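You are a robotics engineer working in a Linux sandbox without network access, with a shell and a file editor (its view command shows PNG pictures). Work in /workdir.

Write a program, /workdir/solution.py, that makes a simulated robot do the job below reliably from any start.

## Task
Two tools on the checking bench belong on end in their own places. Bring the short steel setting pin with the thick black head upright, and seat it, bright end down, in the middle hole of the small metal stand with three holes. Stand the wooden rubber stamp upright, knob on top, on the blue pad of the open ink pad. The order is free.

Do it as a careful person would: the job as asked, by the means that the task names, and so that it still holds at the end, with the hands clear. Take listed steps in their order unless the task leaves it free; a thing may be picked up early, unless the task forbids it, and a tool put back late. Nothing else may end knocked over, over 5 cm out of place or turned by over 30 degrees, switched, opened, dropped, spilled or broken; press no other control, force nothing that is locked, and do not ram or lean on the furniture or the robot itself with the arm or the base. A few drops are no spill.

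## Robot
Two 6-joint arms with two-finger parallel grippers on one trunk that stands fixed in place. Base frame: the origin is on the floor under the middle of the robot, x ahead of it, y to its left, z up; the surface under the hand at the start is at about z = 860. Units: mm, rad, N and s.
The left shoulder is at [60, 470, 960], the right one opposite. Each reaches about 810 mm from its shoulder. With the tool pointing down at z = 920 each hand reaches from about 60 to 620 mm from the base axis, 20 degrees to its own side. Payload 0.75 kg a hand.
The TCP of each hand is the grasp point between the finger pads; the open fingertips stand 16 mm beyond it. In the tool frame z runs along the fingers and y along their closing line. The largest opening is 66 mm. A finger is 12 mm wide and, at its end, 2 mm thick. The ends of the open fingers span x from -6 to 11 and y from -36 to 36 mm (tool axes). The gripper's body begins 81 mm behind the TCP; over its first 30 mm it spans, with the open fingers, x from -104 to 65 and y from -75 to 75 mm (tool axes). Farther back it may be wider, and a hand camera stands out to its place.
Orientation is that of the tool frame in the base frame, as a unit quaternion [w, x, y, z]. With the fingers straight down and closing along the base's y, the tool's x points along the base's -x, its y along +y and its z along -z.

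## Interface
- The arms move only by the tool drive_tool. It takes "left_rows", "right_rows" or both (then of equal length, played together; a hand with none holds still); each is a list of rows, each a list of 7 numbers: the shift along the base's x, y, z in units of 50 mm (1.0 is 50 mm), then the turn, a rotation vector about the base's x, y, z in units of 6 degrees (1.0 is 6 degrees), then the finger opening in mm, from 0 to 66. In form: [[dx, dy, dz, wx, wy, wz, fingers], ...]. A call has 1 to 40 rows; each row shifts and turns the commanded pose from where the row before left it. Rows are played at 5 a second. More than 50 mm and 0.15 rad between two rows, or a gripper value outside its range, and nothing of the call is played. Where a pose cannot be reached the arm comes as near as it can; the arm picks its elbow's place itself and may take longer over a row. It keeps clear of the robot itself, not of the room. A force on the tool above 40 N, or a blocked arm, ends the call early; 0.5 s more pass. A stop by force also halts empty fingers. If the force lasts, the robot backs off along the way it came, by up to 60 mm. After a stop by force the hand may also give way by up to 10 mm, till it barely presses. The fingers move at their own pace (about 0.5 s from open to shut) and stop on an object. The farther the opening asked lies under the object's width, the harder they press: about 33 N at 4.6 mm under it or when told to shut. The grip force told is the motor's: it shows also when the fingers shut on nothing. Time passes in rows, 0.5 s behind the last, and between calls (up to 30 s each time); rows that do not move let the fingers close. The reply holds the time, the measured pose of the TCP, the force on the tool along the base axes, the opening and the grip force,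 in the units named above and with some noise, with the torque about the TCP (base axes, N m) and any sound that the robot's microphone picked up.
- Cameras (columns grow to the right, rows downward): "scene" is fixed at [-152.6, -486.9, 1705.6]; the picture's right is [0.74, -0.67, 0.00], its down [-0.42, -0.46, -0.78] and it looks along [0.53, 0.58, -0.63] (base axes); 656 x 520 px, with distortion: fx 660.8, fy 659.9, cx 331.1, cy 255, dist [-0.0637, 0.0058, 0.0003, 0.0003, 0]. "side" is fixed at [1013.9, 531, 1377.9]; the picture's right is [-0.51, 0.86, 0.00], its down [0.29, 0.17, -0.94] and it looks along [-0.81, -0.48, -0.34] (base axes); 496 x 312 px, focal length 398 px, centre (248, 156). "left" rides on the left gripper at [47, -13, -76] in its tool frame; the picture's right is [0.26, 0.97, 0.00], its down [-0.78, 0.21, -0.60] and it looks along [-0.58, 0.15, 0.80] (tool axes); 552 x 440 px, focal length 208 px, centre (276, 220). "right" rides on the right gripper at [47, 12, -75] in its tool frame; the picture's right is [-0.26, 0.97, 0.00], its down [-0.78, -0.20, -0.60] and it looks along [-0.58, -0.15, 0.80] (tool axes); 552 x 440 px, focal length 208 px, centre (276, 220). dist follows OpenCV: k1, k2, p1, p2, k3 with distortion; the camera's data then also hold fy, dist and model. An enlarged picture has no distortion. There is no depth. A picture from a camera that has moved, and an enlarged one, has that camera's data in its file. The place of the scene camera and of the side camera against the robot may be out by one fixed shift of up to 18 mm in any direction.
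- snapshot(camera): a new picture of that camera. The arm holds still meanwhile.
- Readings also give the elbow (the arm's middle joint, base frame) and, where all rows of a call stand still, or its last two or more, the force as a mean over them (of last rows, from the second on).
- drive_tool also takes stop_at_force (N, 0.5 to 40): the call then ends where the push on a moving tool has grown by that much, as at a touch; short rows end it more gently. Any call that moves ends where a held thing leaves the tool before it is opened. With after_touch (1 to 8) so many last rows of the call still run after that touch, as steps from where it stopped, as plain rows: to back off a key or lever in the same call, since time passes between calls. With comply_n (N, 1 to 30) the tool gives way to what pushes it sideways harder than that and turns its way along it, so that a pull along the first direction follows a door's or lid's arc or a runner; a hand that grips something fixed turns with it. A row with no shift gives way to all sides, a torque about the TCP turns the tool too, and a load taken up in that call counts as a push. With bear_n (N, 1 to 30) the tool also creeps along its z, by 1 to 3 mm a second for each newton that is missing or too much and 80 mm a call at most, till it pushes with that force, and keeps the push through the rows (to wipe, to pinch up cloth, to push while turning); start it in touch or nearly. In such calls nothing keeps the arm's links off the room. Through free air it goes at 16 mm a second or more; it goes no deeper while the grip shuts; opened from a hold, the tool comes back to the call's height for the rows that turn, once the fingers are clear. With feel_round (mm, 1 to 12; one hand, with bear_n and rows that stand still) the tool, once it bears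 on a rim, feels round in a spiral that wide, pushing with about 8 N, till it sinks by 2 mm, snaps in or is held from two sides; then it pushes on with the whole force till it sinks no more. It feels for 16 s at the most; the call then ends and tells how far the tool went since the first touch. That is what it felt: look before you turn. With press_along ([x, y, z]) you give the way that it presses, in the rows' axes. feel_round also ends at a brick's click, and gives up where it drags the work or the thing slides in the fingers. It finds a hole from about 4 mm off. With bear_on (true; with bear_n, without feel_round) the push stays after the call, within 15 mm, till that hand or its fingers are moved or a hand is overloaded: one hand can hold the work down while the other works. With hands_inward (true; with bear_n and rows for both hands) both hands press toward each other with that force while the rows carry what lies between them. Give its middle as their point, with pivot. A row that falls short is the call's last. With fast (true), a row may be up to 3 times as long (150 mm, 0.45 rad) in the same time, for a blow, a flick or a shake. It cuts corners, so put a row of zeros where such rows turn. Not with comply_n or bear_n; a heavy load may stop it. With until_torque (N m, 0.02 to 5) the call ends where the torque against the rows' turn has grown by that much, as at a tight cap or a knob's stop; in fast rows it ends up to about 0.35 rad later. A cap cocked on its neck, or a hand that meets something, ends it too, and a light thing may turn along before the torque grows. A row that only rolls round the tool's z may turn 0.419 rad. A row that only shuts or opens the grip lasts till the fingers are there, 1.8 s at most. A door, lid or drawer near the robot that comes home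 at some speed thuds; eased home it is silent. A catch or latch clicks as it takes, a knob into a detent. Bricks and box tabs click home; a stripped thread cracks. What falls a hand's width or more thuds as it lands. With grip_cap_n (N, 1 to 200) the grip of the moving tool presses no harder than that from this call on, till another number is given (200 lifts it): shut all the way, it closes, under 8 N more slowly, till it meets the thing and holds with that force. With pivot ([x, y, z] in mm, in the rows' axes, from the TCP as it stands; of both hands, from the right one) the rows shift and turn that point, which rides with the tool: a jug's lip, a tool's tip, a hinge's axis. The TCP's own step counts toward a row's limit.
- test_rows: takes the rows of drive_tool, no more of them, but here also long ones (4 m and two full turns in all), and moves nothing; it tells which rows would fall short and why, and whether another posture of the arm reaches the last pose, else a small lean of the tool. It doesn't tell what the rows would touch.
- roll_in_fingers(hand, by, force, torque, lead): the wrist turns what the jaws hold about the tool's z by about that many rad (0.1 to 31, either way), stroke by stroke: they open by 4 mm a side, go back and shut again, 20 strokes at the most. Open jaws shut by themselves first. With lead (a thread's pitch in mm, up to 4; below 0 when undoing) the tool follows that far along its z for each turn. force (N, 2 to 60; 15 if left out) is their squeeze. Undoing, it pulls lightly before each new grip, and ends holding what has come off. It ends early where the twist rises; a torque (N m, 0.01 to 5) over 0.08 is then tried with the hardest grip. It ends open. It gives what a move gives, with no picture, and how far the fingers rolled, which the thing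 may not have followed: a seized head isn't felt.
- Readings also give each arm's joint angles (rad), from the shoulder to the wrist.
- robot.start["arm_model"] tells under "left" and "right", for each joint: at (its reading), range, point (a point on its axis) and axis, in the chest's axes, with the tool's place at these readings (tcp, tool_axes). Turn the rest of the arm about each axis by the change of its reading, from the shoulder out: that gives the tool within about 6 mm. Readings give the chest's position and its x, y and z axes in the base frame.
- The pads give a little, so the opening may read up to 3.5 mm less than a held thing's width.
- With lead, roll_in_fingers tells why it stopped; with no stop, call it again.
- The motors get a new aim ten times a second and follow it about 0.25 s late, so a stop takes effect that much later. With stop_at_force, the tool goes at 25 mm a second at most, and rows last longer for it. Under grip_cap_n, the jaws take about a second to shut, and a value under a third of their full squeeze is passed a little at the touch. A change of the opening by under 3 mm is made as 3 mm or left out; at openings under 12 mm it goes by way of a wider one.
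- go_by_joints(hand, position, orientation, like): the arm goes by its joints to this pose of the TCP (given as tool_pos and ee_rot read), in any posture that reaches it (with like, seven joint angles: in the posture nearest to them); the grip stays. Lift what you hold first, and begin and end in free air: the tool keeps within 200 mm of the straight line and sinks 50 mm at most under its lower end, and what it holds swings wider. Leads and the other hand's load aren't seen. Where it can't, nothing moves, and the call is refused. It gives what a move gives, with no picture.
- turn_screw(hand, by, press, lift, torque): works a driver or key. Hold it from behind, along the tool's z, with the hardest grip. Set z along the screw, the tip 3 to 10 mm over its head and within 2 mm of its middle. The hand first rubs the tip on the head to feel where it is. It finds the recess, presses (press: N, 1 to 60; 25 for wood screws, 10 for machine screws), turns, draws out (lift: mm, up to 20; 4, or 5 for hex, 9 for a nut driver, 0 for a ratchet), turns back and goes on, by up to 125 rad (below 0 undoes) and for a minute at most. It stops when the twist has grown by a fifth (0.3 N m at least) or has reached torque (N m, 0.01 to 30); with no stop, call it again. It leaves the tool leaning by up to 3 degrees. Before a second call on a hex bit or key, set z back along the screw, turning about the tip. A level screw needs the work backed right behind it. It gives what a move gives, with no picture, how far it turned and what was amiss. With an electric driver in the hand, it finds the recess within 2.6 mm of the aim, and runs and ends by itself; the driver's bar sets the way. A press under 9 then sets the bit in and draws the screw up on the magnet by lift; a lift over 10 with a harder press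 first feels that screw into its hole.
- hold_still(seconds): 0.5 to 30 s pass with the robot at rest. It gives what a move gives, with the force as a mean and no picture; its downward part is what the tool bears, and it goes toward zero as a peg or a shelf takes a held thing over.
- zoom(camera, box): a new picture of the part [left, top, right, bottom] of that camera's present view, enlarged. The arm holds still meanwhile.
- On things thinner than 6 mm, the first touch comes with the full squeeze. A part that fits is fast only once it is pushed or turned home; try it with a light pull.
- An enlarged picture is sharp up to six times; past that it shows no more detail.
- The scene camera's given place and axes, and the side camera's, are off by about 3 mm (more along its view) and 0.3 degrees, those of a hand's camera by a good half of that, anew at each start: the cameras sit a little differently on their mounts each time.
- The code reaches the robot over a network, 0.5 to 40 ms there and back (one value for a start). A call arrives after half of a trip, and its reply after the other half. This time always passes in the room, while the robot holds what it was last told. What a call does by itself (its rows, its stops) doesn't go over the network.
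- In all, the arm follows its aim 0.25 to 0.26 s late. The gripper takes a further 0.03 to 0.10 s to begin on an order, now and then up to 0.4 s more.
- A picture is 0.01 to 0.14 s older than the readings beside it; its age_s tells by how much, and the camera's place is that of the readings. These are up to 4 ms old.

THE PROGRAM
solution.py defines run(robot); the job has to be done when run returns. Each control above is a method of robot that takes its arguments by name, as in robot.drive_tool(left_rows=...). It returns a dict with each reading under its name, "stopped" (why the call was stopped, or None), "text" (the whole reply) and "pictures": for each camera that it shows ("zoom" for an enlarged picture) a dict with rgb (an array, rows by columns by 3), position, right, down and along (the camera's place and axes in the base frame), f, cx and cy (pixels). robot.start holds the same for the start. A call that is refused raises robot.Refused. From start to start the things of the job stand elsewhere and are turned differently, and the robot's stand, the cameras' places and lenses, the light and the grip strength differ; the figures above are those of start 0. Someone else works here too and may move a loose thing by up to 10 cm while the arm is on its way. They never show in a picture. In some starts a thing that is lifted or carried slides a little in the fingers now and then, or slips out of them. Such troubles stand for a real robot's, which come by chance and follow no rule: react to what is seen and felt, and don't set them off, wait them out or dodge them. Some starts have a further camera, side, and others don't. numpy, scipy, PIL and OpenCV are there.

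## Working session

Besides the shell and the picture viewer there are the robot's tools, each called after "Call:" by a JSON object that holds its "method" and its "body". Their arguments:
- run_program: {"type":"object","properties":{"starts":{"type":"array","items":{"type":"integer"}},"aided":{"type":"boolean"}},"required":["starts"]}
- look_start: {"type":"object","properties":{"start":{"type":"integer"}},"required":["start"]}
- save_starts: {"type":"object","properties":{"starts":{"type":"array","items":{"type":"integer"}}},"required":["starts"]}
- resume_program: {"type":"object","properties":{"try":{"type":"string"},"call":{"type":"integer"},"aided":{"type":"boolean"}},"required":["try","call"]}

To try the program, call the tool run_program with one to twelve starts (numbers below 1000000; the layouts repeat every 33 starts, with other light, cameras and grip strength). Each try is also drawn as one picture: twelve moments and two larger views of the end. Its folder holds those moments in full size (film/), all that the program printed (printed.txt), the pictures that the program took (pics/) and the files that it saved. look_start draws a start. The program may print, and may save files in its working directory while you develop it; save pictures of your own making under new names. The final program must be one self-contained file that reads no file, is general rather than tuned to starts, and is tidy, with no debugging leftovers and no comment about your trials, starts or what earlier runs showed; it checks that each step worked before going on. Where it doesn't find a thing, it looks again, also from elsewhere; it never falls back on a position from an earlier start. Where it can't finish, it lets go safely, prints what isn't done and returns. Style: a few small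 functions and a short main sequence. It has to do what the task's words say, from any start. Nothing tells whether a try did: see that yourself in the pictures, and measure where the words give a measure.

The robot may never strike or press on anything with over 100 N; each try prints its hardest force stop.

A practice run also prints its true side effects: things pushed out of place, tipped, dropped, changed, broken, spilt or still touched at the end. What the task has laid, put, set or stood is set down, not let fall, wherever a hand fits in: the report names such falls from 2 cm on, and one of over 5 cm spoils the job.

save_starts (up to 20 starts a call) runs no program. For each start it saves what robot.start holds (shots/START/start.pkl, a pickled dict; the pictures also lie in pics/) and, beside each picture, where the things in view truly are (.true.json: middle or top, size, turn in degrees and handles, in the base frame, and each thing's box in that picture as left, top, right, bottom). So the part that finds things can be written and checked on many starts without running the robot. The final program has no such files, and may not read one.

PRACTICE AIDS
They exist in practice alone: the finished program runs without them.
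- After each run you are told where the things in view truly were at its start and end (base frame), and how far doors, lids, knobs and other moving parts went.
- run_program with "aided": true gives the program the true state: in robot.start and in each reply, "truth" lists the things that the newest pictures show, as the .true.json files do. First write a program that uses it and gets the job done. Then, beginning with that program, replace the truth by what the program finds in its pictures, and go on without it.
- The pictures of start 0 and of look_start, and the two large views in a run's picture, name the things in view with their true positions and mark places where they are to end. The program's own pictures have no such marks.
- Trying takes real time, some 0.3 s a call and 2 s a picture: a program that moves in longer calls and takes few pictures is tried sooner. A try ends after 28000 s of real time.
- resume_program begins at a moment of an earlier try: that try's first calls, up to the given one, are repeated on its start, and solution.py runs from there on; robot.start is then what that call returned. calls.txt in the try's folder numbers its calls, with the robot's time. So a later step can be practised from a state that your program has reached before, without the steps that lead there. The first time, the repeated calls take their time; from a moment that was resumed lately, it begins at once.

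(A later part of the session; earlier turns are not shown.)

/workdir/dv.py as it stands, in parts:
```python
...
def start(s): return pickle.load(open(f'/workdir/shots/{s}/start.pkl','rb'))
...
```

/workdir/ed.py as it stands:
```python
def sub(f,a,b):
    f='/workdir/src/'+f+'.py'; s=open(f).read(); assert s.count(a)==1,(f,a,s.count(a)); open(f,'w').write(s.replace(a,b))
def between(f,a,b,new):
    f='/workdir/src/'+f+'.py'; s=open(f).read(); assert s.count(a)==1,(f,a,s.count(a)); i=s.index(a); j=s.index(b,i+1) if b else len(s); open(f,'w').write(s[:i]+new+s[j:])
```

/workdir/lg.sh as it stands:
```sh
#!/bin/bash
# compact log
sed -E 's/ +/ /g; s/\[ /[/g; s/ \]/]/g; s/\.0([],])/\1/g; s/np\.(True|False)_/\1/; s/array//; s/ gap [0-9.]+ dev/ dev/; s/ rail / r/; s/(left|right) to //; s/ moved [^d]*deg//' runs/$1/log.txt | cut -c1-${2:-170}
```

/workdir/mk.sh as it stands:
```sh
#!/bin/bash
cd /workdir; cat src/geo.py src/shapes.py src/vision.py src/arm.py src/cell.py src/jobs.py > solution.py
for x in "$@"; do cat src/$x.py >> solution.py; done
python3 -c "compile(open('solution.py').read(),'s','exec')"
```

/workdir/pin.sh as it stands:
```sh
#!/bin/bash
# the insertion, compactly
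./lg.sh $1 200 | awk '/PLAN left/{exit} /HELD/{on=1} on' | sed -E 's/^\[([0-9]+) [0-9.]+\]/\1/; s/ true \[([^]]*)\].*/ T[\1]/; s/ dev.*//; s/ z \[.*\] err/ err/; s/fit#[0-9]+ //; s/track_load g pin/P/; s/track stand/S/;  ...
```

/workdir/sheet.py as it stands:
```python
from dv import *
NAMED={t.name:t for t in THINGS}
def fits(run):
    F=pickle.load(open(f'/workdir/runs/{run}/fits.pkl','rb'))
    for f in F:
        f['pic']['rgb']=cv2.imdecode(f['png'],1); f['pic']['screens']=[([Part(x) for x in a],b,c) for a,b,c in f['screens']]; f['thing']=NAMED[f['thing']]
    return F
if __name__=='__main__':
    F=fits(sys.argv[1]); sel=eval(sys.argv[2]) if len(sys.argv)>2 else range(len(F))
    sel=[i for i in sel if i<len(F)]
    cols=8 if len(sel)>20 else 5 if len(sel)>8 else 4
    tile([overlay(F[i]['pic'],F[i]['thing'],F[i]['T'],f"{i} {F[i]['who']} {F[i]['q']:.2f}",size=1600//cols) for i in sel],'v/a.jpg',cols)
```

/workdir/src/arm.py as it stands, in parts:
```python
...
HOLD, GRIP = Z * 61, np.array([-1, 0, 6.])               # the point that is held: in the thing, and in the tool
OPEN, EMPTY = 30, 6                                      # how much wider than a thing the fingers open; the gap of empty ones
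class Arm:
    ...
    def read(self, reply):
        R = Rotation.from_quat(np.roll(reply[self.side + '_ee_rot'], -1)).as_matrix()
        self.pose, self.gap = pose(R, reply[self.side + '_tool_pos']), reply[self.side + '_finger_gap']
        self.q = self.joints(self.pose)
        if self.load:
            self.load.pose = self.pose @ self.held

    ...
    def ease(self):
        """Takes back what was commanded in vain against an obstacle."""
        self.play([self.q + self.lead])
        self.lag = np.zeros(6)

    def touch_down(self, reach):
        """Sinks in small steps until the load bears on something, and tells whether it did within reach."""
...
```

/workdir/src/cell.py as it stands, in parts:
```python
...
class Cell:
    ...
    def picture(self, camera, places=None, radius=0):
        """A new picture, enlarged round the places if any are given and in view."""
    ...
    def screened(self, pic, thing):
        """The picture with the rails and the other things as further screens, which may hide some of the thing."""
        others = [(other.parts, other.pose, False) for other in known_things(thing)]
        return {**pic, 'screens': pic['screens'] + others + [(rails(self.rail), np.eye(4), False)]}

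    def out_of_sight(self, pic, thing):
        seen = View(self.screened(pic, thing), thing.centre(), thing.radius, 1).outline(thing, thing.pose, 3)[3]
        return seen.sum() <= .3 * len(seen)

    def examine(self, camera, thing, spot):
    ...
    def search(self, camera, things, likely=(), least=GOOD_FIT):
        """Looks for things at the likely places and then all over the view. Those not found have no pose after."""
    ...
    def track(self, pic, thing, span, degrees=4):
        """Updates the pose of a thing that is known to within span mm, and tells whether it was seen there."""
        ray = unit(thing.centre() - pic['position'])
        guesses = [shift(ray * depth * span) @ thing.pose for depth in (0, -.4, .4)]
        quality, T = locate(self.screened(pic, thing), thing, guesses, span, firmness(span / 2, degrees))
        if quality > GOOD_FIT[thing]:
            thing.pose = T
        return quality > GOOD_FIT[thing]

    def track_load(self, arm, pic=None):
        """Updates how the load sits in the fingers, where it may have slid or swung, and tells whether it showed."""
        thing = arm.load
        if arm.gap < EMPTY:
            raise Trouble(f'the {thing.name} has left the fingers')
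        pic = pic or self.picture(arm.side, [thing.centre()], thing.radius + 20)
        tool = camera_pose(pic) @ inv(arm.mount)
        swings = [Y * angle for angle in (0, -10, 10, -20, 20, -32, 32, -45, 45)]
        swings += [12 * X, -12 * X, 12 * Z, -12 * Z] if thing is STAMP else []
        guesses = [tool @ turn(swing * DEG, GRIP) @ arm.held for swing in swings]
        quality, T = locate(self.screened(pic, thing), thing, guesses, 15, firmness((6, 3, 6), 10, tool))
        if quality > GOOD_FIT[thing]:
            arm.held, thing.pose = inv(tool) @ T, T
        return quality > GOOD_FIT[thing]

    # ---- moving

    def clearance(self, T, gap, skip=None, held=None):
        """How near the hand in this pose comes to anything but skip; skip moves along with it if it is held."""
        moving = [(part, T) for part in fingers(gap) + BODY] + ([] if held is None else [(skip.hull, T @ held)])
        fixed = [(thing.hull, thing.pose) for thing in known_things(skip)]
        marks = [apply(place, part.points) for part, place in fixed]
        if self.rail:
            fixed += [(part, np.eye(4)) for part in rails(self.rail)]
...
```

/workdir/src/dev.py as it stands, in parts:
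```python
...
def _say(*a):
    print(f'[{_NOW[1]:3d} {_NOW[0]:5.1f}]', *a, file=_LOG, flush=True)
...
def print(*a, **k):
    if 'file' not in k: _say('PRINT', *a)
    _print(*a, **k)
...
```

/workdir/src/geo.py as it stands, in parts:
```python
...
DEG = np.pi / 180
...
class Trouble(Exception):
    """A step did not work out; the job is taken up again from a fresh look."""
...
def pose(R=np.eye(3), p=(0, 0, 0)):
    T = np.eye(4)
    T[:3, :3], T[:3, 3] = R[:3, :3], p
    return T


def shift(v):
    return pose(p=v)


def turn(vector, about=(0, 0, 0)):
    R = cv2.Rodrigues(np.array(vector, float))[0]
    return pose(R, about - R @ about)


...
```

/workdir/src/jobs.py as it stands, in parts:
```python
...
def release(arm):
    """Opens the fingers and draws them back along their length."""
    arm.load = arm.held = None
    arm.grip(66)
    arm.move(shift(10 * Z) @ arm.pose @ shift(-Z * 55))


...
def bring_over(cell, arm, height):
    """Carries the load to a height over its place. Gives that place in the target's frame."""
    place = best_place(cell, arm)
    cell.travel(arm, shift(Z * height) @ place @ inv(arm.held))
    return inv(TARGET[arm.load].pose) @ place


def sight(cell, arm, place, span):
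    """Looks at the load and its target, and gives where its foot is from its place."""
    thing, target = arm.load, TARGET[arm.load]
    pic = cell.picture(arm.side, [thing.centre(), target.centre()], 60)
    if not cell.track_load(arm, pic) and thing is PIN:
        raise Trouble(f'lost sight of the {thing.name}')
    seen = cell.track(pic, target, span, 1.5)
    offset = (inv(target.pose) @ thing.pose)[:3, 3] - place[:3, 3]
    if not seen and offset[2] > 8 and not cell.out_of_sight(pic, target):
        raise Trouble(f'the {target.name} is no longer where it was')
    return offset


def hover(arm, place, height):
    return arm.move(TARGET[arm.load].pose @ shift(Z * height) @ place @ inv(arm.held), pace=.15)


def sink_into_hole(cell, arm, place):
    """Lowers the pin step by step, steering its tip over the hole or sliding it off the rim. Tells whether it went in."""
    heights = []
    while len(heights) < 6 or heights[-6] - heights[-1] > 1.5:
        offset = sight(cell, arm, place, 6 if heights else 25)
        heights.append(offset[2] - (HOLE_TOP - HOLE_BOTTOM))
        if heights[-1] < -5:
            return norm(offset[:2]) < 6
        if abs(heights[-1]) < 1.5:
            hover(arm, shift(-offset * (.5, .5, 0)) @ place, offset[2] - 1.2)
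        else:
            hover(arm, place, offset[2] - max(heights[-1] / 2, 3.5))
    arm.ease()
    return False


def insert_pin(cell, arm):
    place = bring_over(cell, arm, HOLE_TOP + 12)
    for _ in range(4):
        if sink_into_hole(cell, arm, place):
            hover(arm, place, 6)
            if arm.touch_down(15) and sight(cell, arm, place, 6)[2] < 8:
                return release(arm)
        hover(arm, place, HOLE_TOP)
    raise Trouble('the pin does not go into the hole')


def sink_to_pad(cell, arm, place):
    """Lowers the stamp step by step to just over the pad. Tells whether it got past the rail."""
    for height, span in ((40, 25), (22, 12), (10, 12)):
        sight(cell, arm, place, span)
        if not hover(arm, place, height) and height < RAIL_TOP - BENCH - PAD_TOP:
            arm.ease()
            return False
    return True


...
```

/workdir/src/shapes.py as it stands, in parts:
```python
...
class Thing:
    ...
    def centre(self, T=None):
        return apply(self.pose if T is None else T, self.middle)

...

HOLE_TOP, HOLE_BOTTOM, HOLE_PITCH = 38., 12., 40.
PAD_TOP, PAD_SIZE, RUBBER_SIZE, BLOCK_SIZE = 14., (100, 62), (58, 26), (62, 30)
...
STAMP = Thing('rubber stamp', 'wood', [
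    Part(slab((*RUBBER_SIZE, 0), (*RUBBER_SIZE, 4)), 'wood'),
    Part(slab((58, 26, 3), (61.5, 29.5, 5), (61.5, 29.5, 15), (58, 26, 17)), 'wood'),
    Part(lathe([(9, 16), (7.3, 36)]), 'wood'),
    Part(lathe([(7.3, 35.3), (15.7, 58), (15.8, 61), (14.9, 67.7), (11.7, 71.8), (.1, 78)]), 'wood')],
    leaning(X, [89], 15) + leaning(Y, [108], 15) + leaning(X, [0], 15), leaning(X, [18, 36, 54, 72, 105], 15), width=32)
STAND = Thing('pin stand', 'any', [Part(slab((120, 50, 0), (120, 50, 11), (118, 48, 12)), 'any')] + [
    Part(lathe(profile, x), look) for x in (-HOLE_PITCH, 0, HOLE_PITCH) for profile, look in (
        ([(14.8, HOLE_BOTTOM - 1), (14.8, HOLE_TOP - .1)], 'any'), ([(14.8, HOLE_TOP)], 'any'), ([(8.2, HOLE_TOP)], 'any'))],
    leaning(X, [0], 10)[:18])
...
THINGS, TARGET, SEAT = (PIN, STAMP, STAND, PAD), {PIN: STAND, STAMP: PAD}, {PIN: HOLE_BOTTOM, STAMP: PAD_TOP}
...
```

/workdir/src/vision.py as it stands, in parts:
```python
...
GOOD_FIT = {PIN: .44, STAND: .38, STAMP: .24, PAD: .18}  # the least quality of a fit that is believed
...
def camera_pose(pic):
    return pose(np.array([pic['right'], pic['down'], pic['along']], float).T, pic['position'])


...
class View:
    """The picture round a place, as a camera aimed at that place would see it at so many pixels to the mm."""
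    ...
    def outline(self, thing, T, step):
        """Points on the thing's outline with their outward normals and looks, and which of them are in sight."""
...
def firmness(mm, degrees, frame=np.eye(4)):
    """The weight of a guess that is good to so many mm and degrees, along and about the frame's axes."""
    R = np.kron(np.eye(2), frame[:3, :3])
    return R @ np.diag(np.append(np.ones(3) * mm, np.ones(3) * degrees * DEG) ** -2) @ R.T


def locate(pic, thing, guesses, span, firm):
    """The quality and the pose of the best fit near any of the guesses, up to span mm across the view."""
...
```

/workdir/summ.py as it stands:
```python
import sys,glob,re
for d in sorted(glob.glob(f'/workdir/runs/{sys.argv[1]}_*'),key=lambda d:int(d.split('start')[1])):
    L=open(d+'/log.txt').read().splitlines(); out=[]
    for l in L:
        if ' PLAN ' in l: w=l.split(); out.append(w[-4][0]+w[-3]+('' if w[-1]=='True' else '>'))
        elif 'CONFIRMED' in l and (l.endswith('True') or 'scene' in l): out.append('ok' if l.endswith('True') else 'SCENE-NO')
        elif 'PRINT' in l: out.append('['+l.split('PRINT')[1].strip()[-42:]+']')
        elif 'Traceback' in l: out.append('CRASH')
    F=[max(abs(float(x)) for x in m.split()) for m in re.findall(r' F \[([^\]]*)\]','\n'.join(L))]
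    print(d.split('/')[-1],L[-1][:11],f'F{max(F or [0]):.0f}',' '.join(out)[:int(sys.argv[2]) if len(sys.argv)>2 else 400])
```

View /workdir/v/a.jpg

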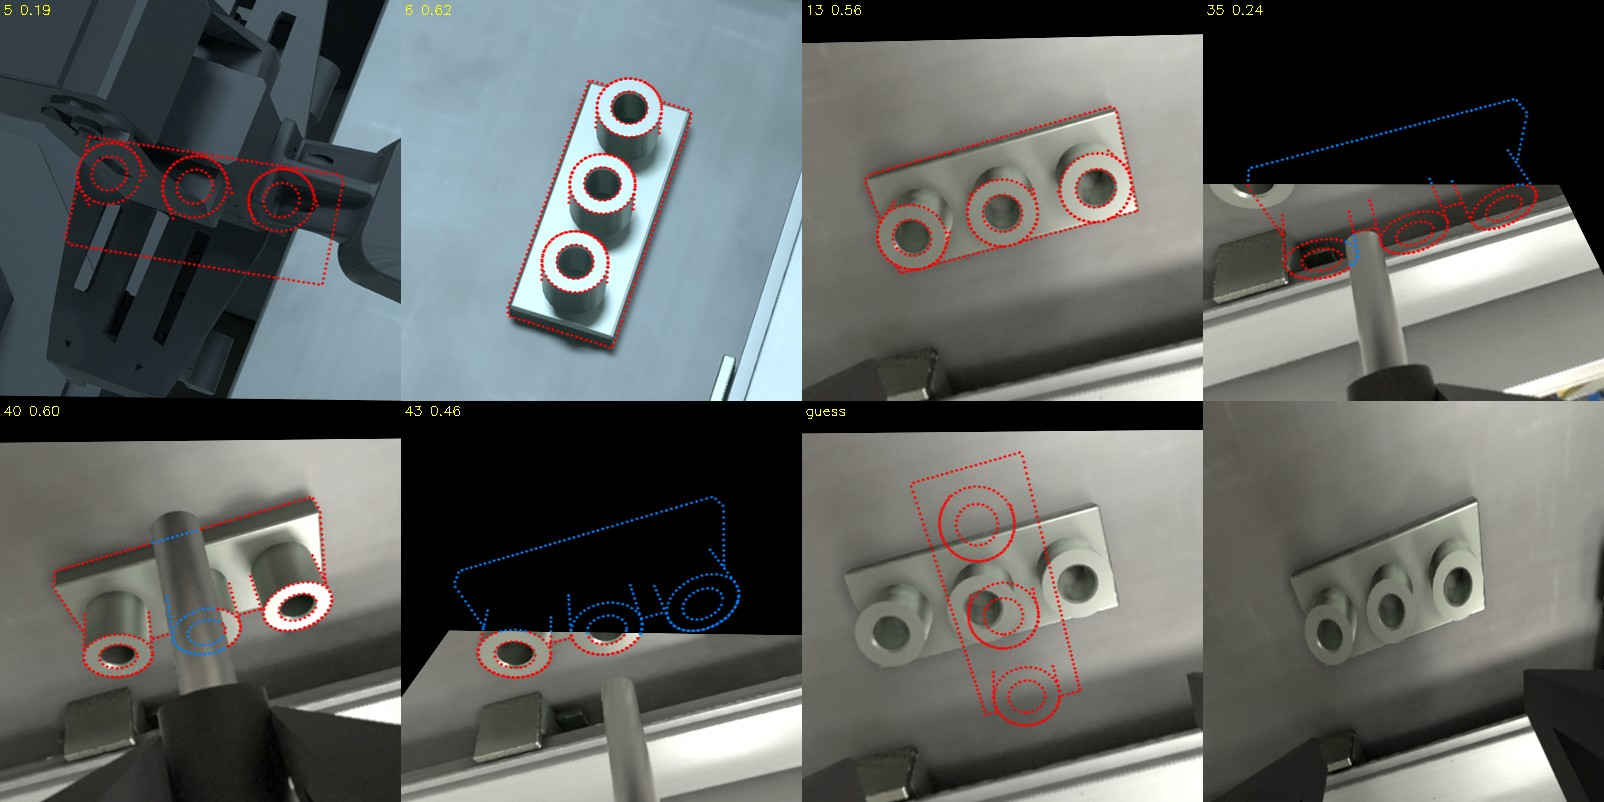

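```bash
cd /workdir; rm -rf src_v4; cp -r src src_v4; cat > e9.py <<'E'
from ed import *
sub('shapes',"HOLE_TOP, HOLE_BOTTOM, HOLE_PITCH = 38., 12., 40.","HOLE_TOP, HOLE_BOTTOM, HOLE_DEPTH, HOLE_PITCH = 38., 12., 26., 40.")
sub('cell','''    def out_of_sight(self, pic, thing):
        seen = View(self.screened(pic, thing), thing.centre(), thing.radius, 1).outline(thing, thing.pose, 3)[3]
        return seen.sum() <= .3 * len(seen)
''','''    def share_in_sight(self, pic, thing):
        seen = View(self.screened(pic, thing), thing.centre(), thing.radius, 1).outline(thing, thing.pose, 3)[3]
        return seen.sum() / (len(seen) + 1)
''')
between('cell','    def track_load(self','    # ---- moving','''    def track_load(self, arm, pic=None):
        """Updates how the load sits in the fingers, where it may have slid or swung, and tells whether it showed.

        Without a picture it takes one and measures afresh; else a change counts only if it fits clearly better.
        """
        thing, afresh = arm.load, pic is None
        if arm.gap < EMPTY:
            raise Trouble(f'the {thing.name} has left the fingers')
        pic = self.screened(pic or self.picture(arm.side, [thing.centre()], thing.radius + 20), thing)
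        tool = camera_pose(pic) @ inv(arm.mount)
        swings = [Y * angle for angle in (0, -10, 10, -20, 20, -32, 32, -45, 45)]
        swings += [12 * X, -12 * X, 12 * Z, -12 * Z] if thing is STAMP else []
        guesses = [tool @ turn(swing * DEG, GRIP) @ arm.held for swing in swings]
        quality, T = locate(pic, thing, guesses, 15, firmness((6, 3, 6), 10, tool))
        if not afresh:
            unchanged = locate(pic, thing, guesses[:1], 4, firmness(.3, .3))
            quality, T = unchanged if unchanged[0] > max(quality - .03, GOOD_FIT[thing]) else (quality, T)
        if quality > GOOD_FIT[thing]:
            arm.held, thing.pose = inv(tool) @ T, T
        return quality > GOOD_FIT[thing]

''')
sub('jobs',"if not seen and offset[2] > 8 and not cell.out_of_sight(pic, target):","if not seen and offset[2] > 8 and cell.share_in_sight(pic, target) > (.6 if offset[2] > 32 else .3):")
between('jobs','def sink_into_hole','def sink_to_pad','''def sink_into_hole(cell, arm, place):
    """Lowers the pin step by step, steering its tip over the hole or sliding it off the rim. Tells whether it went in."""
    heights = [np.inf] * 6
    while not heights[-6] - heights[-1] < 1.5:
        offset = sight(cell, arm, place, 25 if heights[-1] > 10 else 6)
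        heights.append(offset[2] - HOLE_DEPTH)
        if heights[-1] < -3:
            return norm(offset[:2]) < 10
        if abs(heights[-1]) < 1.5:
            hover(arm, shift(-offset * (.5, .5, 0)) @ place, offset[2] - 1.2)
        else:
            hover(arm, place, offset[2] - max(heights[-1] / 2, 3.5))
    arm.ease()
    return False


def insert_pin(cell, arm):
    place = bring_over(cell, arm, HOLE_DEPTH + 17)
    for _ in range(4):
        if sink_into_hole(cell, arm, place):
            hover(arm, place, 6)
            if arm.touch_down(15) and sight(cell, arm, place, 6)[2] < 8:
                return release(arm)
        hover(arm, place, HOLE_DEPTH + 12)
    raise Trouble('the pin does not go into the hole')


''')
sub('jobs','''    heights = [np.inf] * 6
    while not heights[-6] - heights[-1] < 1.5:
''','''    heights = [np.inf]
    while len(heights) < 6 or heights[-6] - heights[-1] > 1.5:
''')
E
python3 e9.py && ./mk.sh dev; cat > t37.py <<'E'
import glob,re,numpy as np
# truth changes before the first grip on anything
for d in sorted(glob.glob('runs/0[12]*_start*')):
    try: L=open(d+'/log.txt').read().splitlines()
    except: continue
    last={}; 
    for l in L:
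        m=re.search(r'fit#\d+ \w+ (.{5}) q=.* true \[([^\]]*)\]',l)
        if m:
            p=np.array(eval(m[2])); n=m[1]
            if n in last and n in('stand','k pad') and np.linalg.norm(p-last[n])>12: print(d,l[:12],n,last[n],p)
            last[n]=p
        if re.search(r'grip \w+ 0 ',l): last.pop('g pin',0); last.pop('stamp',0)
        if m and n in('g pin','stamp') and ' examine ' in l:
            k=n+'e'
            if k in last and not last.get('gripped'+n) and np.linalg.norm(p-last[k])>12: print(d,l[:12],n,last[k],p)
            last[k]=p
        if 'HELD' in l: last['grippedg pin' if ' right ' in prev else 'grippedstamp']=1
        if ' move' in l: prev=l
E
python3 t37.py
```

```text
runs/021_start30 [ 61  73.1]  g pin [484. -69. 871.] [ 432. -218.  912.]
runs/021_start45 [ 31  42.5]  g pin [ 484. -119.  871.] [ 577. -139.  871.]
runs/022_start74 [129 166.9]  g pin [534. -69. 871.] [ 481. -219.  912.]
runs/023_start83 [ 53  74.1]  g pin [ 484. -119.  871.] [ 426. -266.  912.]
runs/023_start89 [ 32  46.1]  g pin [484. -69. 871.] [459. -43. 871.]
runs/023_start92 [ 34  46.1]  g pin [ 534. -119.  871.] [ 500. -115.  871.]
runs/023_start92 [ 45  70.5]  g pin [ 500. -115.  871.] [431. -85. 871.]
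```

```bash
cd /workdir; ./lg.sh 023_start92 190 | sed -n '20,75p' | cut -c1-175; ls runs/023_start92
```

```text
[18 22.6] fit#8 track g pin q=0.62 c=[532.4 -119.6 866.6] tilt 88 true [534, -119, 871] tilt 90 yaw -89.0
[19 24] move [509.6 -121.1 873.] err [-1.3 -0.2 2.4] 0.3deg F [1.3 2.7 7.] dev [5. -11. -10. 25. 45. -20.]
[20 24] fit#9 track g pin q=0.67 c=[533. -119.8 867.2] tilt 90 true [534, -119, 871] tilt 90 yaw -89.0
[21 25.5] move! [509.9 -121.2 872.8] err [-1.3 0.8 2.1] 0.4deg F [-4.3 2.7 15.5] dev [5. -13. -16. 30. 59. -28.]
[22 25.5] fit#10 track g pin q=0.67 c=[533.7 -119.6 867.4] tilt 91 true [534, -119, 871] tilt 90 yaw -89.0
[23 26.9] move! [510.5 -120.7 872.6] err [-1.3 0.4 2.7] 0.3deg F [5. 5.8 6.6] dev [6. -21. -12. 35. 59. -28.]
[24 26.9] fit#11 track g pin q=0.67 c=[534.1 -119.7 867.3] tilt 91 true [534, -119, 871] tilt 90 yaw -89.0
[25 28.1] EASE
[26 29.4] grip right 0 -> 21.3
[27 31.4] move [475.8 -120. 881.6] err [0.8 0.4 -5.6] 0.7deg F [13.1 13.3 -5.9] dev [-3. 41. -18. 38. 37. -35.]
[28 33.5] STOPPED stopped in row 6 (right hand): the held thing left the tool; the commanded pose is now the measured one | t: 33.5
left_tool_pos: [300.1, 470, 1158.4]
left_ee_rot: [-0.004, -0.001, 1, 0]
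left_force: [-0.1, -0.2, -1.1]
left_ft_torque: [-0.01, -0.03, 0.04]
left_finger_gap: 66.1
left_finger_force: 0.2
left_joint angles: [0, -0.335, 0, 1.583, 0, 1.904, 0.002]
left_elbow: [17, 469.9, 1262.9]
right_tool_pos: [477, -119.1, 904.3]
right_ee_rot: [-0.01, 0.952, 0.028, 0.306]
right_force: [2.1, 1.
[28 33.5] PRINT the right arm stopped short: stopped in row 6 (right hand): the held thing left the tool; the commanded pose is now the measured one
[29 34.7] grip right 0 -> 0.0
[30 36.2] grip right 66 -> 65.7
[31 39.2] move [444.4 -121.4 958.7] err [1. 2. -3.5] 0.3deg F [12.3 14.5 -2.3] dev [-1. 30. -13. -3. -3. 4.]
[32 46.1] swing [463.1 -117.8 1006.] z [34. -0. -94.] q [0.8 0.5 1.1 -0.3 1.3 0.8] err [1. -0. 1.4] r566.0 dev [2. 33. -76. 5. 81. -18.]
[34 46.1] fit#12 examine g pin q=0.80 c=[502. -119.5 869.3] tilt 90 true [500, -115, 871] tilt 90 yaw -88.0
[34 46.1] RAIL 566.0
[34 46.1] CONFIRMED right setting pin False
[34 46.1] COST 1.0
[34 46.1] PLAN right 55 direct True
[35 49.4] swing [467.5 -274.2 1017.3] z [17. 0. -98.] q [0.5 0.2 1.4 -0.1 1.3 0.5] err [-2.6 -1. -1.9] r566.0 dev [10. 63. -74. -11. 80. 18.]
[37 49.4] fit#13 examine stand q=0.61 c=[481.2 -273.6 878.] tilt 2 true [480, -270, 879] tilt 0 yaw -90.0
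[38 51.5] grip right 52 -> 51.7
[39 58.5] swing [447.1 -124. 919.4] z [58. 5. -81.] q [0.9 0.4 1.7 -0.7 0.8 -1.9] err [-7.4 1.2 0.3] r566.0 dev [-3. -17. -7. 10. 1. 0.]
[40 58.5] fit#14 track g pin q=0.14 c=[482.4 -98.9 879.] tilt 91 true [431, -85, 871] tilt 90 yaw -86.0
[40 58.5] PRINT the setting pin is no longer where it was
[41 60.1] grip right 66 -> 65.7
[42 63.1] move [407.5 -128.6 973.4] err [1.9 1.3 1.] 0.5deg F [11.8 13.5 -2.9] dev [-4. 27. -14. -0. -4. -3.]
[43 70.5] swing [463.5 -119.5 1004.2] z [34. -0. -94.] q [0.8 0.5 1.2 -0.3 1.3 0.8] err [0.3 1.5 -0.6] r566.0 dev [4. 38. -84. 4. 87. -14.]
[45 70.5] fit#15 examine g pin q=0.25 c=[520.7 -103.4 910.1] tilt 113 true [431, -85, 871] tilt 90 yaw -86.0
[46 70.5] fit#16 examine g pin q=0.20 c=[503.4 12.7 875.3] tilt 93 true [431, -85, 871] tilt 90 yaw -86.0
[47 70.5] fit#17 examine g pin q=0.31 c=[489.5 -262.3 892.6] tilt 117 true [431, -85, 871] tilt 90 yaw -86.0
[48 70.5] fit#18 examine g pin q=0.40 c=[493. -331.3 876.1] tilt 114 true [431, -85, 871] tilt 90 yaw -86.0
[49 70.5] fit#19 examine g pin q=0.31 c=[491.3 -285.4 874.5] tilt 116 true [431, -85, 871] tilt 90 yaw -86.0
[50 70.5] fit#20 examine g pin q=0.51 c=[422.1 -94.4 888.2] tilt 112 true [431, -85, 871] tilt 90 yaw -86.0
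[51 79.7] swing [300. -470. 1150.] z [0. 0. -100.] q [0. -0.3 1.6 0. 1.9 0.] err [0.2 1.8 -4.4] r566.0 dev [32. 55. -67. -22. 48. 36.]
[52 79.7] RAIL 564.0
[53 79.7] fit#21 examine g pin q=0.69 c=[422.9 -79.8 858.2] tilt 89 true [431, -85, 871] tilt 90 yaw -86.0
[54 85.8] swing [418.4 -79.1 1010.5] z [17. -0. -98.] q [0.9 0.6 0.9 -0.1 1.5 0.9] err [8.7 -6.8 -2.] r564.0 dev [-4. 48. -100. 10. 98. -6.]
[56 85.8] fit#22 examine g pin q=0.78 c=[432.8 -90.4 869.8] tilt 90 true [431, -85, 871] tilt 90 yaw -86.0
[56 85.8] CONFIRMED right setting pin False
[56 85.8] COST 1.1
[56 85.8] PLAN right 55 direct True
[57 89.3] swing [466.7 -273.6 1017.6] z [17. 0. -98.] q [0.5 0.2 1.4 -0.1 1.3 0.5] err [-6.6 -1.5 -3.4] r564.0 dev [9. 64. -74. -5. 78. 11.]
calls.txt
film
film.png
fits.pkl
log.txt
pics
plays.pkl
printed.txt
solution.py
```

```bash
cd /workdir; cat > t38.py <<'E'
from sheet import *
import glob
out={}
for d in sorted(glob.glob('runs/02[23]_*')):
    F=fits(d.split('/')[1]); first_seen=False
    for i,f in enumerate(F):
        if f['who']=='track' and f['thing'] is STAND and f['q']>.38 and f['span'] in (25,30):
            kind=('scene' if norm(np.array(f['pic']['position'])-f['T'][:3,3])>600 else 'look') if f['span']==30 else 'hover'
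            r=[]
            for s in (-40,40):
                G=f['T']@shift(X*s)
                q,T=locate(f['pic'],STAND,[G],10,firmness(5,4))
                q2,T2=locate(f['pic'],STAND,[G,G@shift(X*40),G@shift(-X*40)],f['span'],firmness(12,4))
                r.append((f['q'],q,norm(T2[:3,3]-f['T'][:3,3])))
            out.setdefault(kind,[]).extend(r)
for k,r in out.items():
    r=np.array(r); print(k,len(r),'right',np.percentile(r[:,0],[0,10,50]),'wrong',np.percentile(r[:,1],[50,90,100]),'with side guesses off by',np.percentile(r[:,2],[50,90,100]),(r[:,2]>15).sum())
E
export OMP_NUM_THREADS=1; python3 t38.py
```

```text
look 50 right [0.5  0.59 0.66] wrong [0.43 0.46 0.47] with side guesses off by [0.07 0.13 0.27] 0
scene 44 right [0.42 0.45 0.52] wrong [0.33 0.41 0.45] with side guesses off by [ 0.64  5.19 44.11] 2
hover 30 right [0.44 0.46 0.56] wrong [0.44 0.48 0.52] with side guesses off by [0.51 1.15 2.13] 0
```

```bash
cd /workdir; cat > t38.py <<'E'
from sheet import *
import glob
out={}
for d in sorted(glob.glob('runs/'+sys.argv[1]+'_*')):
    F=fits(d.split('/')[1]); first_seen=False
    for i,f in enumerate(F):
        if f['who']=='track' and f['thing'] is STAND and f['q']>.38 and f['span'] <12:
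            G=f['guesses']
            q1,T1=locate(f['pic'],STAND,[G[0]@shift(X*40)],f['span'],f['firm'])
            q2,T2=locate(f['pic'],STAND,[G[0]@shift(-X*40)],f['span'],f['firm'])
            out.setdefault(f['span'],[]).append((f['q'],f['q']-max(q1,q2)))
for k,r in out.items():
    r=np.array(r); print(k,len(r),'right',np.percentile(r[:,0],[0,10,50]),'margin',np.percentile(r[:,1],[0,2,10,50]))
E
export OMP_NUM_THREADS=1; python3 t38.py 022 & python3 t38.py 023; wait
```

```text
6 84 right [0.61 0.65 0.68] margin [0.11 0.12 0.13 0.15]
6 133 right [0.57 0.61 0.66] margin [0.1  0.1  0.11 0.13]
10 1 right [0.57 0.57 0.57] margin [0.3 0.3 0.3 0.3]
```

```bash
cd /workdir; cat > e9.py <<'E'
from ed import *
sub('cell','''        guesses = [shift(ray * depth * span) @ thing.pose for depth in (0, -.4, .4)]
''','''        guesses = [shift(ray * depth * span) @ thing.pose for depth in (0, -.4, .4)]
        if thing is STAND:  # one hole looks like the next
            guesses += [thing.pose @ shift(X * side * HOLE_PITCH) for side in (-1, 1)]
''')
E
python3 e9.py; cat > src/moved.py <<'E'

# ================================================================ development: displaced beliefs
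_DONE, _RNG = set(), []
def _displace(cell, thing, key):
    if not _RNG: _RNG.append(np.random.default_rng(int(abs(cell.robot.start['right_tool_pos'][1]) * 1e4 + cell.robot.start['pictures']['scene']['rgb'].sum())))
    r = _RNG[0]
    if (thing, key) in _DONE: return
    _DONE.add((thing, key))
    a = r.uniform(.5, 1.5) * np.pi
    d = r.uniform(20, 100) * np.array([np.cos(a), np.sin(a), 0])
    if thing is STAND and r.random() < .4: d = thing.pose[:3, 0] * (1, 1, 0) * r.choice([-40, 40])
    thing.pose = shift(d) @ turn(Z * r.uniform(-15, 15) * DEG * (abs(norm(d) - 40) > .5), thing.centre()) @ thing.pose
    _say('DISPLACED', thing.name, d)
_pick = pick
def pick(cell, thing, arm, grasp):
    _displace(cell, thing, 0)
    return _pick(cell, thing, arm, grasp)
_bring_over = bring_over
def bring_over(cell, arm, height):
    _displace(cell, TARGET[arm.load], 0)
    return _bring_over(cell, arm, height)
E
./mk.sh dev moved
```

```text
(no output)
```

Call:
{"method": "run_program", "body": {"starts": [81,83,84,91,92,94], "aided": true}}

```text
start 81: the program ran to its end; ended at 253 s after 166 calls; force stops 0; side effects: none; picture: runs/024_start81/film.png
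truly, at the start (base frame, mm): setting pin middle [484.0, -119.0, 871.0], turned -89.0 degrees; middle pin stand hole top [430.0, -270.0, 872.0], turned -90.0 degrees; rubber stamp middle [492.0, 20.0, 897.0], turned -90.0 degrees; ink pad top [490.0, 211.0, 874.0], turned 110.0 degrees; pin stand middle [430.0, -270.0, 879.0], turned -90.0 degrees; left battery catch middle [650.0, -608.0, 1077.0], turned to 0.0 degrees (shut 0.0, open 50.0); battery pack middle [650.0, -640.0, 1096.0], turned -90.0 degrees; right battery catch middle [650.0, -672.0, 1077.0], turned to 0.0 degrees (shut 0.0, open 50.0); ink pad middle [456.0, 199.0, 868.0], turned 110.0 degrees; left bench drawer middle [398.0, 347.0, 741.0], slid to 0.0 (shut 0.0, open 360.0); scanner tool head middle [649.0, -642.0, 965.0], turned -90.0 degrees
truly, at the end (base frame, mm): setting pin middle [432.0, -270.0, 912.0], turned 81.0 degrees; middle pin stand hole top [432.0, -270.0, 872.0], turned -90.0 degrees; rubber stamp middle [489.0, 216.0, 913.0], turned -91.0 degrees; ink pad top [490.0, 211.0, 874.0], turned 110.0 degrees; pin stand middle [432.0, -270.0, 879.0], turned -90.0 degrees; left battery catch middle [650.0, -608.0, 1077.0], turned to 0.0 degrees (shut 0.0, open 50.0); battery pack middle [650.0, -640.0, 1096.0], turned -90.0 degrees; right battery catch middle [650.0, -672.0, 1077.0], turned to 0.0 degrees (shut 0.0, open 50.0); ink pad middle [456.0, 199.0, 868.0], turned 110.0 degrees
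truly, parts that move: left battery catch turns from 0 (shut) to 50 (open) degrees: 0 at the start, 0 to 0 on the way, 0 at the end; right battery catch turns from 0 (shut) to 50 (open) degrees: 0 at the start, 0 to 0 on the way, 0 at the end; left bench drawer slides from 0 (shut) to 360 (open) mm: 0 at the start, 0 to 0 on the way, 0 at the end; middle bench drawer slides from 0 (shut) to 360 (open) mm: 0 at the start, 0 to 0 on the way, 0 at the end; scanner switch slides from 0 (shut) to 16 (open) mm: 0 at the start, 0 to 0 on the way, 0 at the end
the setting pin is no longer where it was
the rubber stamp is no longer where it was
the ink pad is no longer where it was

start 83: the program ran to its end; ended at 453 s after 309 calls; force stops 0; side effects: none; picture: runs/024_start83/film.png
truly, at the start (base frame, mm): setting pin middle [484.0, -119.0, 871.0], turned -89.0 degrees; middle pin stand hole top [430.0, -270.0, 872.0], turned -90.0 degrees; rubber stamp middle [492.0, 20.0, 897.0], turned -90.0 degrees; ink pad top [345.0, 232.0, 874.0], turned -136.0 degrees; pin stand middle [430.0, -270.0, 879.0], turned -90.0 degrees; left battery catch middle [650.0, -608.0, 1077.0], turned to 0.0 degrees (shut 0.0, open 50.0); ink pad middle [370.0, 206.0, 868.0], turned -136.0 degrees; battery pack middle [650.0, -640.0, 1096.0], turned -90.0 degrees; right battery catch middle [650.0, -672.0, 1077.0], turned to 0.0 degrees (shut 0.0, open 50.0); left bench drawer middle [398.0, 347.0, 741.0], slid to 0.0 (shut 0.0, open 360.0); scanner tool head middle [649.0, -642.0, 965.0], turned -90.0 degrees
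truly, at the end (base frame, mm): setting pin middle [433.0, -268.0, 912.0], turned 79.0 degrees; middle pin stand hole top [432.0, -269.0, 872.0], turned -90.0 degrees; rubber stamp middle [346.0, 231.0, 913.0], turned 44.0 degrees; ink pad top [345.0, 232.0, 874.0], turned -136.0 degrees; pin stand middle [432.0, -269.0, 879.0], turned -90.0 degrees; left battery catch middle [650.0, -608.0, 1077.0], turned to 0.0 degrees (shut 0.0, open 50.0); ink pad middle [370.0, 206.0, 868.0], turned -136.0 degrees; battery pack middle [650.0, -640.0, 1096.0], turned -90.0 degrees; right battery catch middle [650.0, -672.0, 1077.0], turned to 0.0 degrees (shut 0.0, open 50.0)
truly, parts that move: left battery catch turns from 0 (shut) to 50 (open) degrees: 0 at the start, 0 to 0 on the way, 0 at the end; right battery catch turns from 0 (shut) to 50 (open) degrees: 0 at the start, 0 to 0 on the way, 0 at the end; left bench drawer slides from 0 (shut) to 360 (open) mm: 0 at the start, 0 to 0 on the way, 0 at the end; scanner switch slides from 0 (shut) to 16 (open) mm: 0 at the start, 0 to 0 on the way, 0 at the end; middle bench drawer slides from 0 (shut) to 360 (open) mm: 0 at the start, 0 to 0 on the way, 0 at the end
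the setting pin is no longer where it was
the pin stand is no longer where it was
the pin does not go into the hole
the rubber stamp is no longer where it was
the fingers do not get round the rubber stamp
the ink pad is no longer where it was

start 84: the program ran to its end; ended at 228 s after 162 calls; force stops 0; side effects: none; picture: runs/024_start84/film.png
truly, at the start (base frame, mm): setting pin middle [484.0, -19.0, 871.0], turned -89.0 degrees; middle pin stand hole top [430.0, -170.0, 872.0], turned -90.0 degrees; rubber stamp middle [492.0, 120.0, 897.0], turned -90.0 degrees; ink pad top [343.0, 241.0, 874.0], turned 29.0 degrees; left battery catch middle [650.0, -508.0, 1077.0], turned to 0.0 degrees (shut 0.0, open 50.0); battery pack middle [650.0, -540.0, 1096.0], turned -90.0 degrees; ink pad middle [325.0, 273.0, 868.0], turned 29.0 degrees; right battery catch middle [650.0, -572.0, 1077.0], turned to 0.0 degrees (shut 0.0, open 50.0); scanner switch middle [614.0, -532.0, 905.0], slid to 0.0 (shut 0.0, open 16.0); scanner tool head middle [649.0, -542.0, 965.0], turned -90.0 degrees; left bench drawer middle [398.0, 447.0, 741.0], slid to 0.0 (shut 0.0, open 360.0); pin stand middle [430.0, -170.0, 879.0], turned -90.0 degrees; right bench drawer middle [398.0, -588.0, 741.0], slid to 0.0 (shut 0.0, open 360.0)
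truly, at the end (base frame, mm): setting pin middle [434.0, -169.0, 912.0], turned 80.0 degrees; middle pin stand hole top [433.0, -169.0, 872.0], turned -90.0 degrees; rubber stamp middle [345.0, 239.0, 913.0], turned 29.0 degrees; ink pad top [343.0, 241.0, 874.0], turned 29.0 degrees; left battery catch middle [650.0, -508.0, 1077.0], turned to 0.0 degrees (shut 0.0, open 50.0); ink pad middle [325.0, 272.0, 868.0], turned 29.0 degrees; battery pack middle [650.0, -540.0, 1096.0], turned -90.0 degrees; right battery catch middle [650.0, -572.0, 1077.0], turned to 0.0 degrees (shut 0.0, open 50.0); scanner tool head middle [649.0, -542.0, 965.0], turned -90.0 degrees; left bench drawer middle [398.0, 447.0, 741.0], slid to 0.0 (shut 0.0, open 360.0); pin stand middle [433.0, -169.0, 879.0], turned -90.0 degrees; right bench drawer middle [398.0, -588.0, 741.0], slid to 0.0 (shut 0.0, open 360.0)
truly, parts that move: left battery catch turns from 0 (shut) to 50 (open) degrees: 0 at the start, 0 to 0 on the way, 0 at the end; right battery catch turns from 0 (shut) to 50 (open) degrees: 0 at the start, 0 to 0 on the way, 0 at the end; scanner switch slides from 0 (shut) to 16 (open) mm: 0 at the start, 0 to 0 on the way, 0 at the end; left bench drawer slides from 0 (shut) to 360 (open) mm: 0 at the start, 0 to 0 on the way, 0 at the end; right bench drawer slides from 0 (shut) to 360 (open) mm: 0 at the start, 0 to 0 on the way, 0 at the end; middle bench drawer slides from 0 (shut) to 360 (open) mm: 0 at the start, 0 to 0 on the way, 0 at the end
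the setting pin is no longer where it was
the rubber stamp is no longer where it was
the ink pad is no longer where it was

start 91: the program ran to its end; ended at 231 s after 166 calls; force stops 0; side effects: none; picture: runs/024_start91/film.png
truly, at the start (base frame, mm): setting pin middle [484.0, -69.0, 871.0], turned -89.0 degrees; middle pin stand hole top [430.0, -220.0, 872.0], turned -90.0 degrees; rubber stamp middle [492.0, 70.0, 897.0], turned -90.0 degrees; ink pad top [423.0, 366.0, 874.0], turned 100.0 degrees; ink pad middle [387.0, 359.0, 868.0], turned 100.0 degrees; left battery catch middle [650.0, -558.0, 1077.0], turned to 0.0 degrees (shut 0.0, open 50.0); battery pack middle [650.0, -590.0, 1096.0], turned -90.0 degrees; right battery catch middle [650.0, -622.0, 1077.0], turned to 0.0 degrees (shut 0.0, open 50.0); pin stand middle [430.0, -220.0, 879.0], turned -90.0 degrees; scanner tool head middle [649.0, -592.0, 965.0], turned -90.0 degrees; left bench drawer middle [398.0, 397.0, 741.0], slid to 0.0 (shut 0.0, open 360.0)
truly, at the end (base frame, mm): setting pin middle [430.0, -218.0, 912.0], turned 81.0 degrees; middle pin stand hole top [430.0, -219.0, 872.0], turned -90.0 degrees; rubber stamp middle [423.0, 365.0, 913.0], turned -80.0 degrees; ink pad top [423.0, 366.0, 874.0], turned 100.0 degrees; ink pad middle [387.0, 359.0, 868.0], turned 100.0 degrees; left battery catch middle [650.0, -558.0, 1077.0], turned to 0.0 degrees (shut 0.0, open 50.0); battery pack middle [650.0, -590.0, 1096.0], turned -90.0 degrees; right battery catch middle [650.0, -622.0, 1077.0], turned to 0.0 degrees (shut 0.0, open 50.0); pin stand middle [430.0, -219.0, 879.0], turned -90.0 degrees; left bench drawer middle [398.0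, 397.0, 741.0], slid to 0.0 (shut 0.0, open 360.0); scanner tool head middle [649.0, -592.0, 965.0], turned -90.0 degrees
truly, parts that move: left battery catch turns from 0 (shut) to 50 (open) degrees: 0 at the start, 0 to 0 on the way, 0 at the end; right battery catch turns from 0 (shut) to 50 (open) degrees: 0 at the start, 0 to 0 on the way, 0 at the end; left bench drawer slides from 0 (shut) to 360 (open) mm: 0 at the start, 0 to 0 on the way, 0 at the end; middle bench drawer slides from 0 (shut) to 360 (open) mm: 0 at the start, 0 to 0 on the way, 0 at the end; scanner switch slides from 0 (shut) to 16 (open) mm: 0 at the start, 0 to 0 on the way, 0 at the end
the setting pin is no longer where it was
the pin stand is no longer where it was
the ink pad is no longer where it was

start 92: the program ran to its end; ended at 287 s after 198 calls; force stops 0; side effects: none; picture: runs/024_start92/film.png
truly, at the start (base frame, mm): setting pin middle [534.0, -119.0, 871.0], turned -89.0 degrees; middle pin stand hole top [480.0, -270.0, 872.0], turned -90.0 degrees; rubber stamp middle [542.0, 20.0, 897.0], turned -90.0 degrees; ink pad top [458.0, 252.0, 874.0], turned -20.0 degrees; pin stand middle [480.0, -270.0, 879.0], turned -90.0 degrees; ink pad middle [471.0, 286.0, 868.0], turned -20.0 degrees
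truly, at the end (base frame, mm): setting pin middle [481.0, -270.0, 912.0], turned 68.0 degrees; middle pin stand hole top [480.0, -270.0, 872.0], turned -90.0 degrees; rubber stamp middle [450.0, 250.0, 913.0], turned -22.0 degrees; ink pad top [458.0, 252.0, 874.0], turned -20.0 degrees; ink pad middle [471.0, 286.0, 868.0], turned -20.0 degrees; pin stand middle [480.0, -270.0, 879.0], turned -90.0 degrees; left battery catch middle [700.0, -608.0, 1077.0], turned to 0.0 degrees (shut 0.0, open 50.0); battery pack middle [700.0, -640.0, 1096.0], turned -90.0 degrees
truly, parts that move: middle bench drawer slides from 0 (shut) to 360 (open) mm: 0 at the start, 0 to 0 on the way, 0 at the end; scanner switch slides from 0 (shut) to 16 (open) mm: 0 at the start, 0 to 0 on the way, 0 at the end; left bench drawer slides from 0 (shut) to 360 (open) mm: 0 at the start, 0 to 0 on the way, 0 at the end; left battery catch turns from 0 (shut) to 50 (open) degrees: 0 at the start, 0 to 0 on the way, 0 at the end
the setting pin is no longer where it was
the rubber stamp is no longer where it was

start 94: the program ran to its end; ended at 229 s after 160 calls; force stops 0; side effects: none; picture: runs/024_start94/film.png
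truly, at the start (base frame, mm): setting pin middle [484.0, -69.0, 871.0], turned -89.0 degrees; middle pin stand hole top [430.0, -220.0, 872.0], turned -90.0 degrees; rubber stamp middle [492.0, 70.0, 897.0], turned -90.0 degrees; ink pad top [316.0, 289.0, 874.0], turned -143.0 degrees; ink pad middle [338.0, 260.0, 868.0], turned -143.0 degrees; left battery catch middle [650.0, -558.0, 1077.0], turned to 0.0 degrees (shut 0.0, open 50.0); battery pack middle [650.0, -590.0, 1096.0], turned -90.0 degrees; right battery catch middle [650.0, -622.0, 1077.0], turned to 0.0 degrees (shut 0.0, open 50.0); pin stand middle [430.0, -220.0, 879.0], turned -90.0 degrees; scanner switch middle [614.0, -582.0, 905.0], slid to 0.0 (shut 0.0, open 16.0); scanner tool head middle [649.0, -592.0, 965.0], turned -90.0 degrees; left bench drawer middle [398.0, 397.0, 741.0], slid to 0.0 (shut 0.0, open 360.0)
truly, at the end (base frame, mm): setting pin middle [432.0, -221.0, 912.0], turned 86.0 degrees; middle pin stand hole top [431.0, -220.0, 872.0], turned -90.0 degrees; rubber stamp middle [317.0, 288.0, 913.0], turned 38.0 degrees; ink pad top [316.0, 289.0, 874.0], turned -143.0 degrees; ink pad middle [338.0, 260.0, 868.0], turned -143.0 degrees; left battery catch middle [650.0, -558.0, 1077.0], turned to 0.0 degrees (shut 0.0, open 50.0); battery pack middle [650.0, -590.0, 1096.0], turned -90.0 degrees; right battery catch middle [650.0, -622.0, 1077.0], turned to 0.0 degrees (shut 0.0, open 50.0); pin stand middle [431.0, -220.0, 879.0], turned -90.0 degrees; scanner tool head middle [649.0, -592.0, 965.0], turned -90.0 degrees
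truly, parts that move: left battery catch turns from 0 (shut) to 50 (open) degrees: 0 at the start, 0 to 0 on the way, 0 at the end; right battery catch turns from 0 (shut) to 50 (open) degrees: 0 at the start, 0 to 0 on the way, 0 at the end; scanner switch slides from 0 (shut) to 16 (open) mm: 0 at the start, 0 to 0 on the way, 0 at the end; left bench drawer slides from 0 (shut) to 360 (open) mm: 0 at the start, 0 to 0 on the way, 0 at the end
the setting pin is no longer where it was
the rubber stamp is no longer where it was
the left arm cannot reach on from here
the ink pad is no longer where it was
```

```bash
cd /workdir; python3 summ.py 024 600; grep -h DISPLACED runs/024_start83/log.txt runs/024_start94/log.txt; ./pin.sh 024_start83 175 | grep -E "SIGHT|PRINT|TOUCH|EASE|swing" | sed -E 's/ \| H [^|]*\]( \[[^]]*\])/ \1/' | cut -c1-190 | head -70
```

```text
024_start81 [166 251.6] F24 r55 [the setting pin is no longer where it was] r55 ok l80> [the rubber stamp is no longer where it was] l80> l0 [the ink pad is no longer where it was] ok ok ok
024_start83 [309 452.2] F30 r55 [the setting pin is no longer where it was] r55 [the pin stand is no longer where it was] [the pin does not go into the hole] r62 ok l80> [the rubber stamp is no longer where it was] l80> [ fingers do not get round the rubber stamp] l80> l0 [the ink pad is no longer where it was] ok ok ok
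024_start84 [162 226.6] F21 r55 [the setting pin is no longer where it was] r55 ok l55> [the rubber stamp is no longer where it was] l55> l0 [the ink pad is no longer where it was] ok ok ok
024_start91 [166 230.1] F26 r55 [the setting pin is no longer where it was] r55 [the pin stand is no longer where it was] ok l62> l0 [the ink pad is no longer where it was] ok ok ok
024_start92 [198 284.9] F20 r55 [the setting pin is no longer where it was] r55 ok l90> [the rubber stamp is no longer where it was] l90> l55> l0 ok ok ok
024_start94 [160 227.3] F24 r55 [the setting pin is no longer where it was] r55 ok l62> [the rubber stamp is no longer where it was] [the left arm cannot reach on from here] l62> l0 [the ink pad is no longer where it was] ok ok ok
[ 11  11.6] DISPLACED setting pin [-90.7   5.8   0. ]
[ 43  65.2] DISPLACED pin stand [ -1.2 -20.3   0. ]
[200 312.8] DISPLACED rubber stamp [-53.9  11.6   0. ]
[272 409.8] DISPLACED ink pad [-52.3  10.6   0. ]
[ 11  13.0] DISPLACED setting pin [-88.  -37.3   0. ]
[ 43  62.1] DISPLACED pin stand [-41.5 -12.8   0. ]
[ 73 115.6] DISPLACED rubber stamp [-28.7 -65.8   0. ]
[127 183.9] DISPLACED ink pad [-20.8  25.5   0. ]
45 swing [419.6 -287.6 973.7] err [1.3 0.1 3.1] r510.0
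53 swing [353.2 -249.2 988.4] err [0.9 2.6 0.3] r510.0
57 swing [419.9 -272.6 972.3] err [-2.8 -2.1 -1.4] r510.0
76 EASE
94 EASE
112 EASE
132 EASE
133 move [423.4 -273. 971.1] err [-1.3 -0.7 -3.4] 0.6deg F [0. -0.5 -11.6] | PRINT the pin does not go into the hole
137 swing [268.2 -66.6 916.9] err [-0.7 2.9 0.2] r510.0
148 EASE | TOUCH True
151 swing [272.2 -50.8 1008.5] err [5.6 -1.8 -4.6] r510.0
154 swing [417.7 -279.7 1015.7] err [-1.8 1.3 3.4] r510.0
158 swing [247.2 -89.9 918.1] err [1.3 -0.4 -1.1] r510.0
170 swing [420. -269.3 972.5] err [-1.9 3.7 -1.5] r510.0
191 EASE | TOUCH True
195 swing [356.3 -256.9 1015.4] err [0.9 0.1 3.] r510.0
197 swing [300. -470. 1150.] err [1.3 -0.6 5.2] r510.0
198 swing [446.8 42.4 1025.] err [-2.5 0.5 -13.9] r510.0
```

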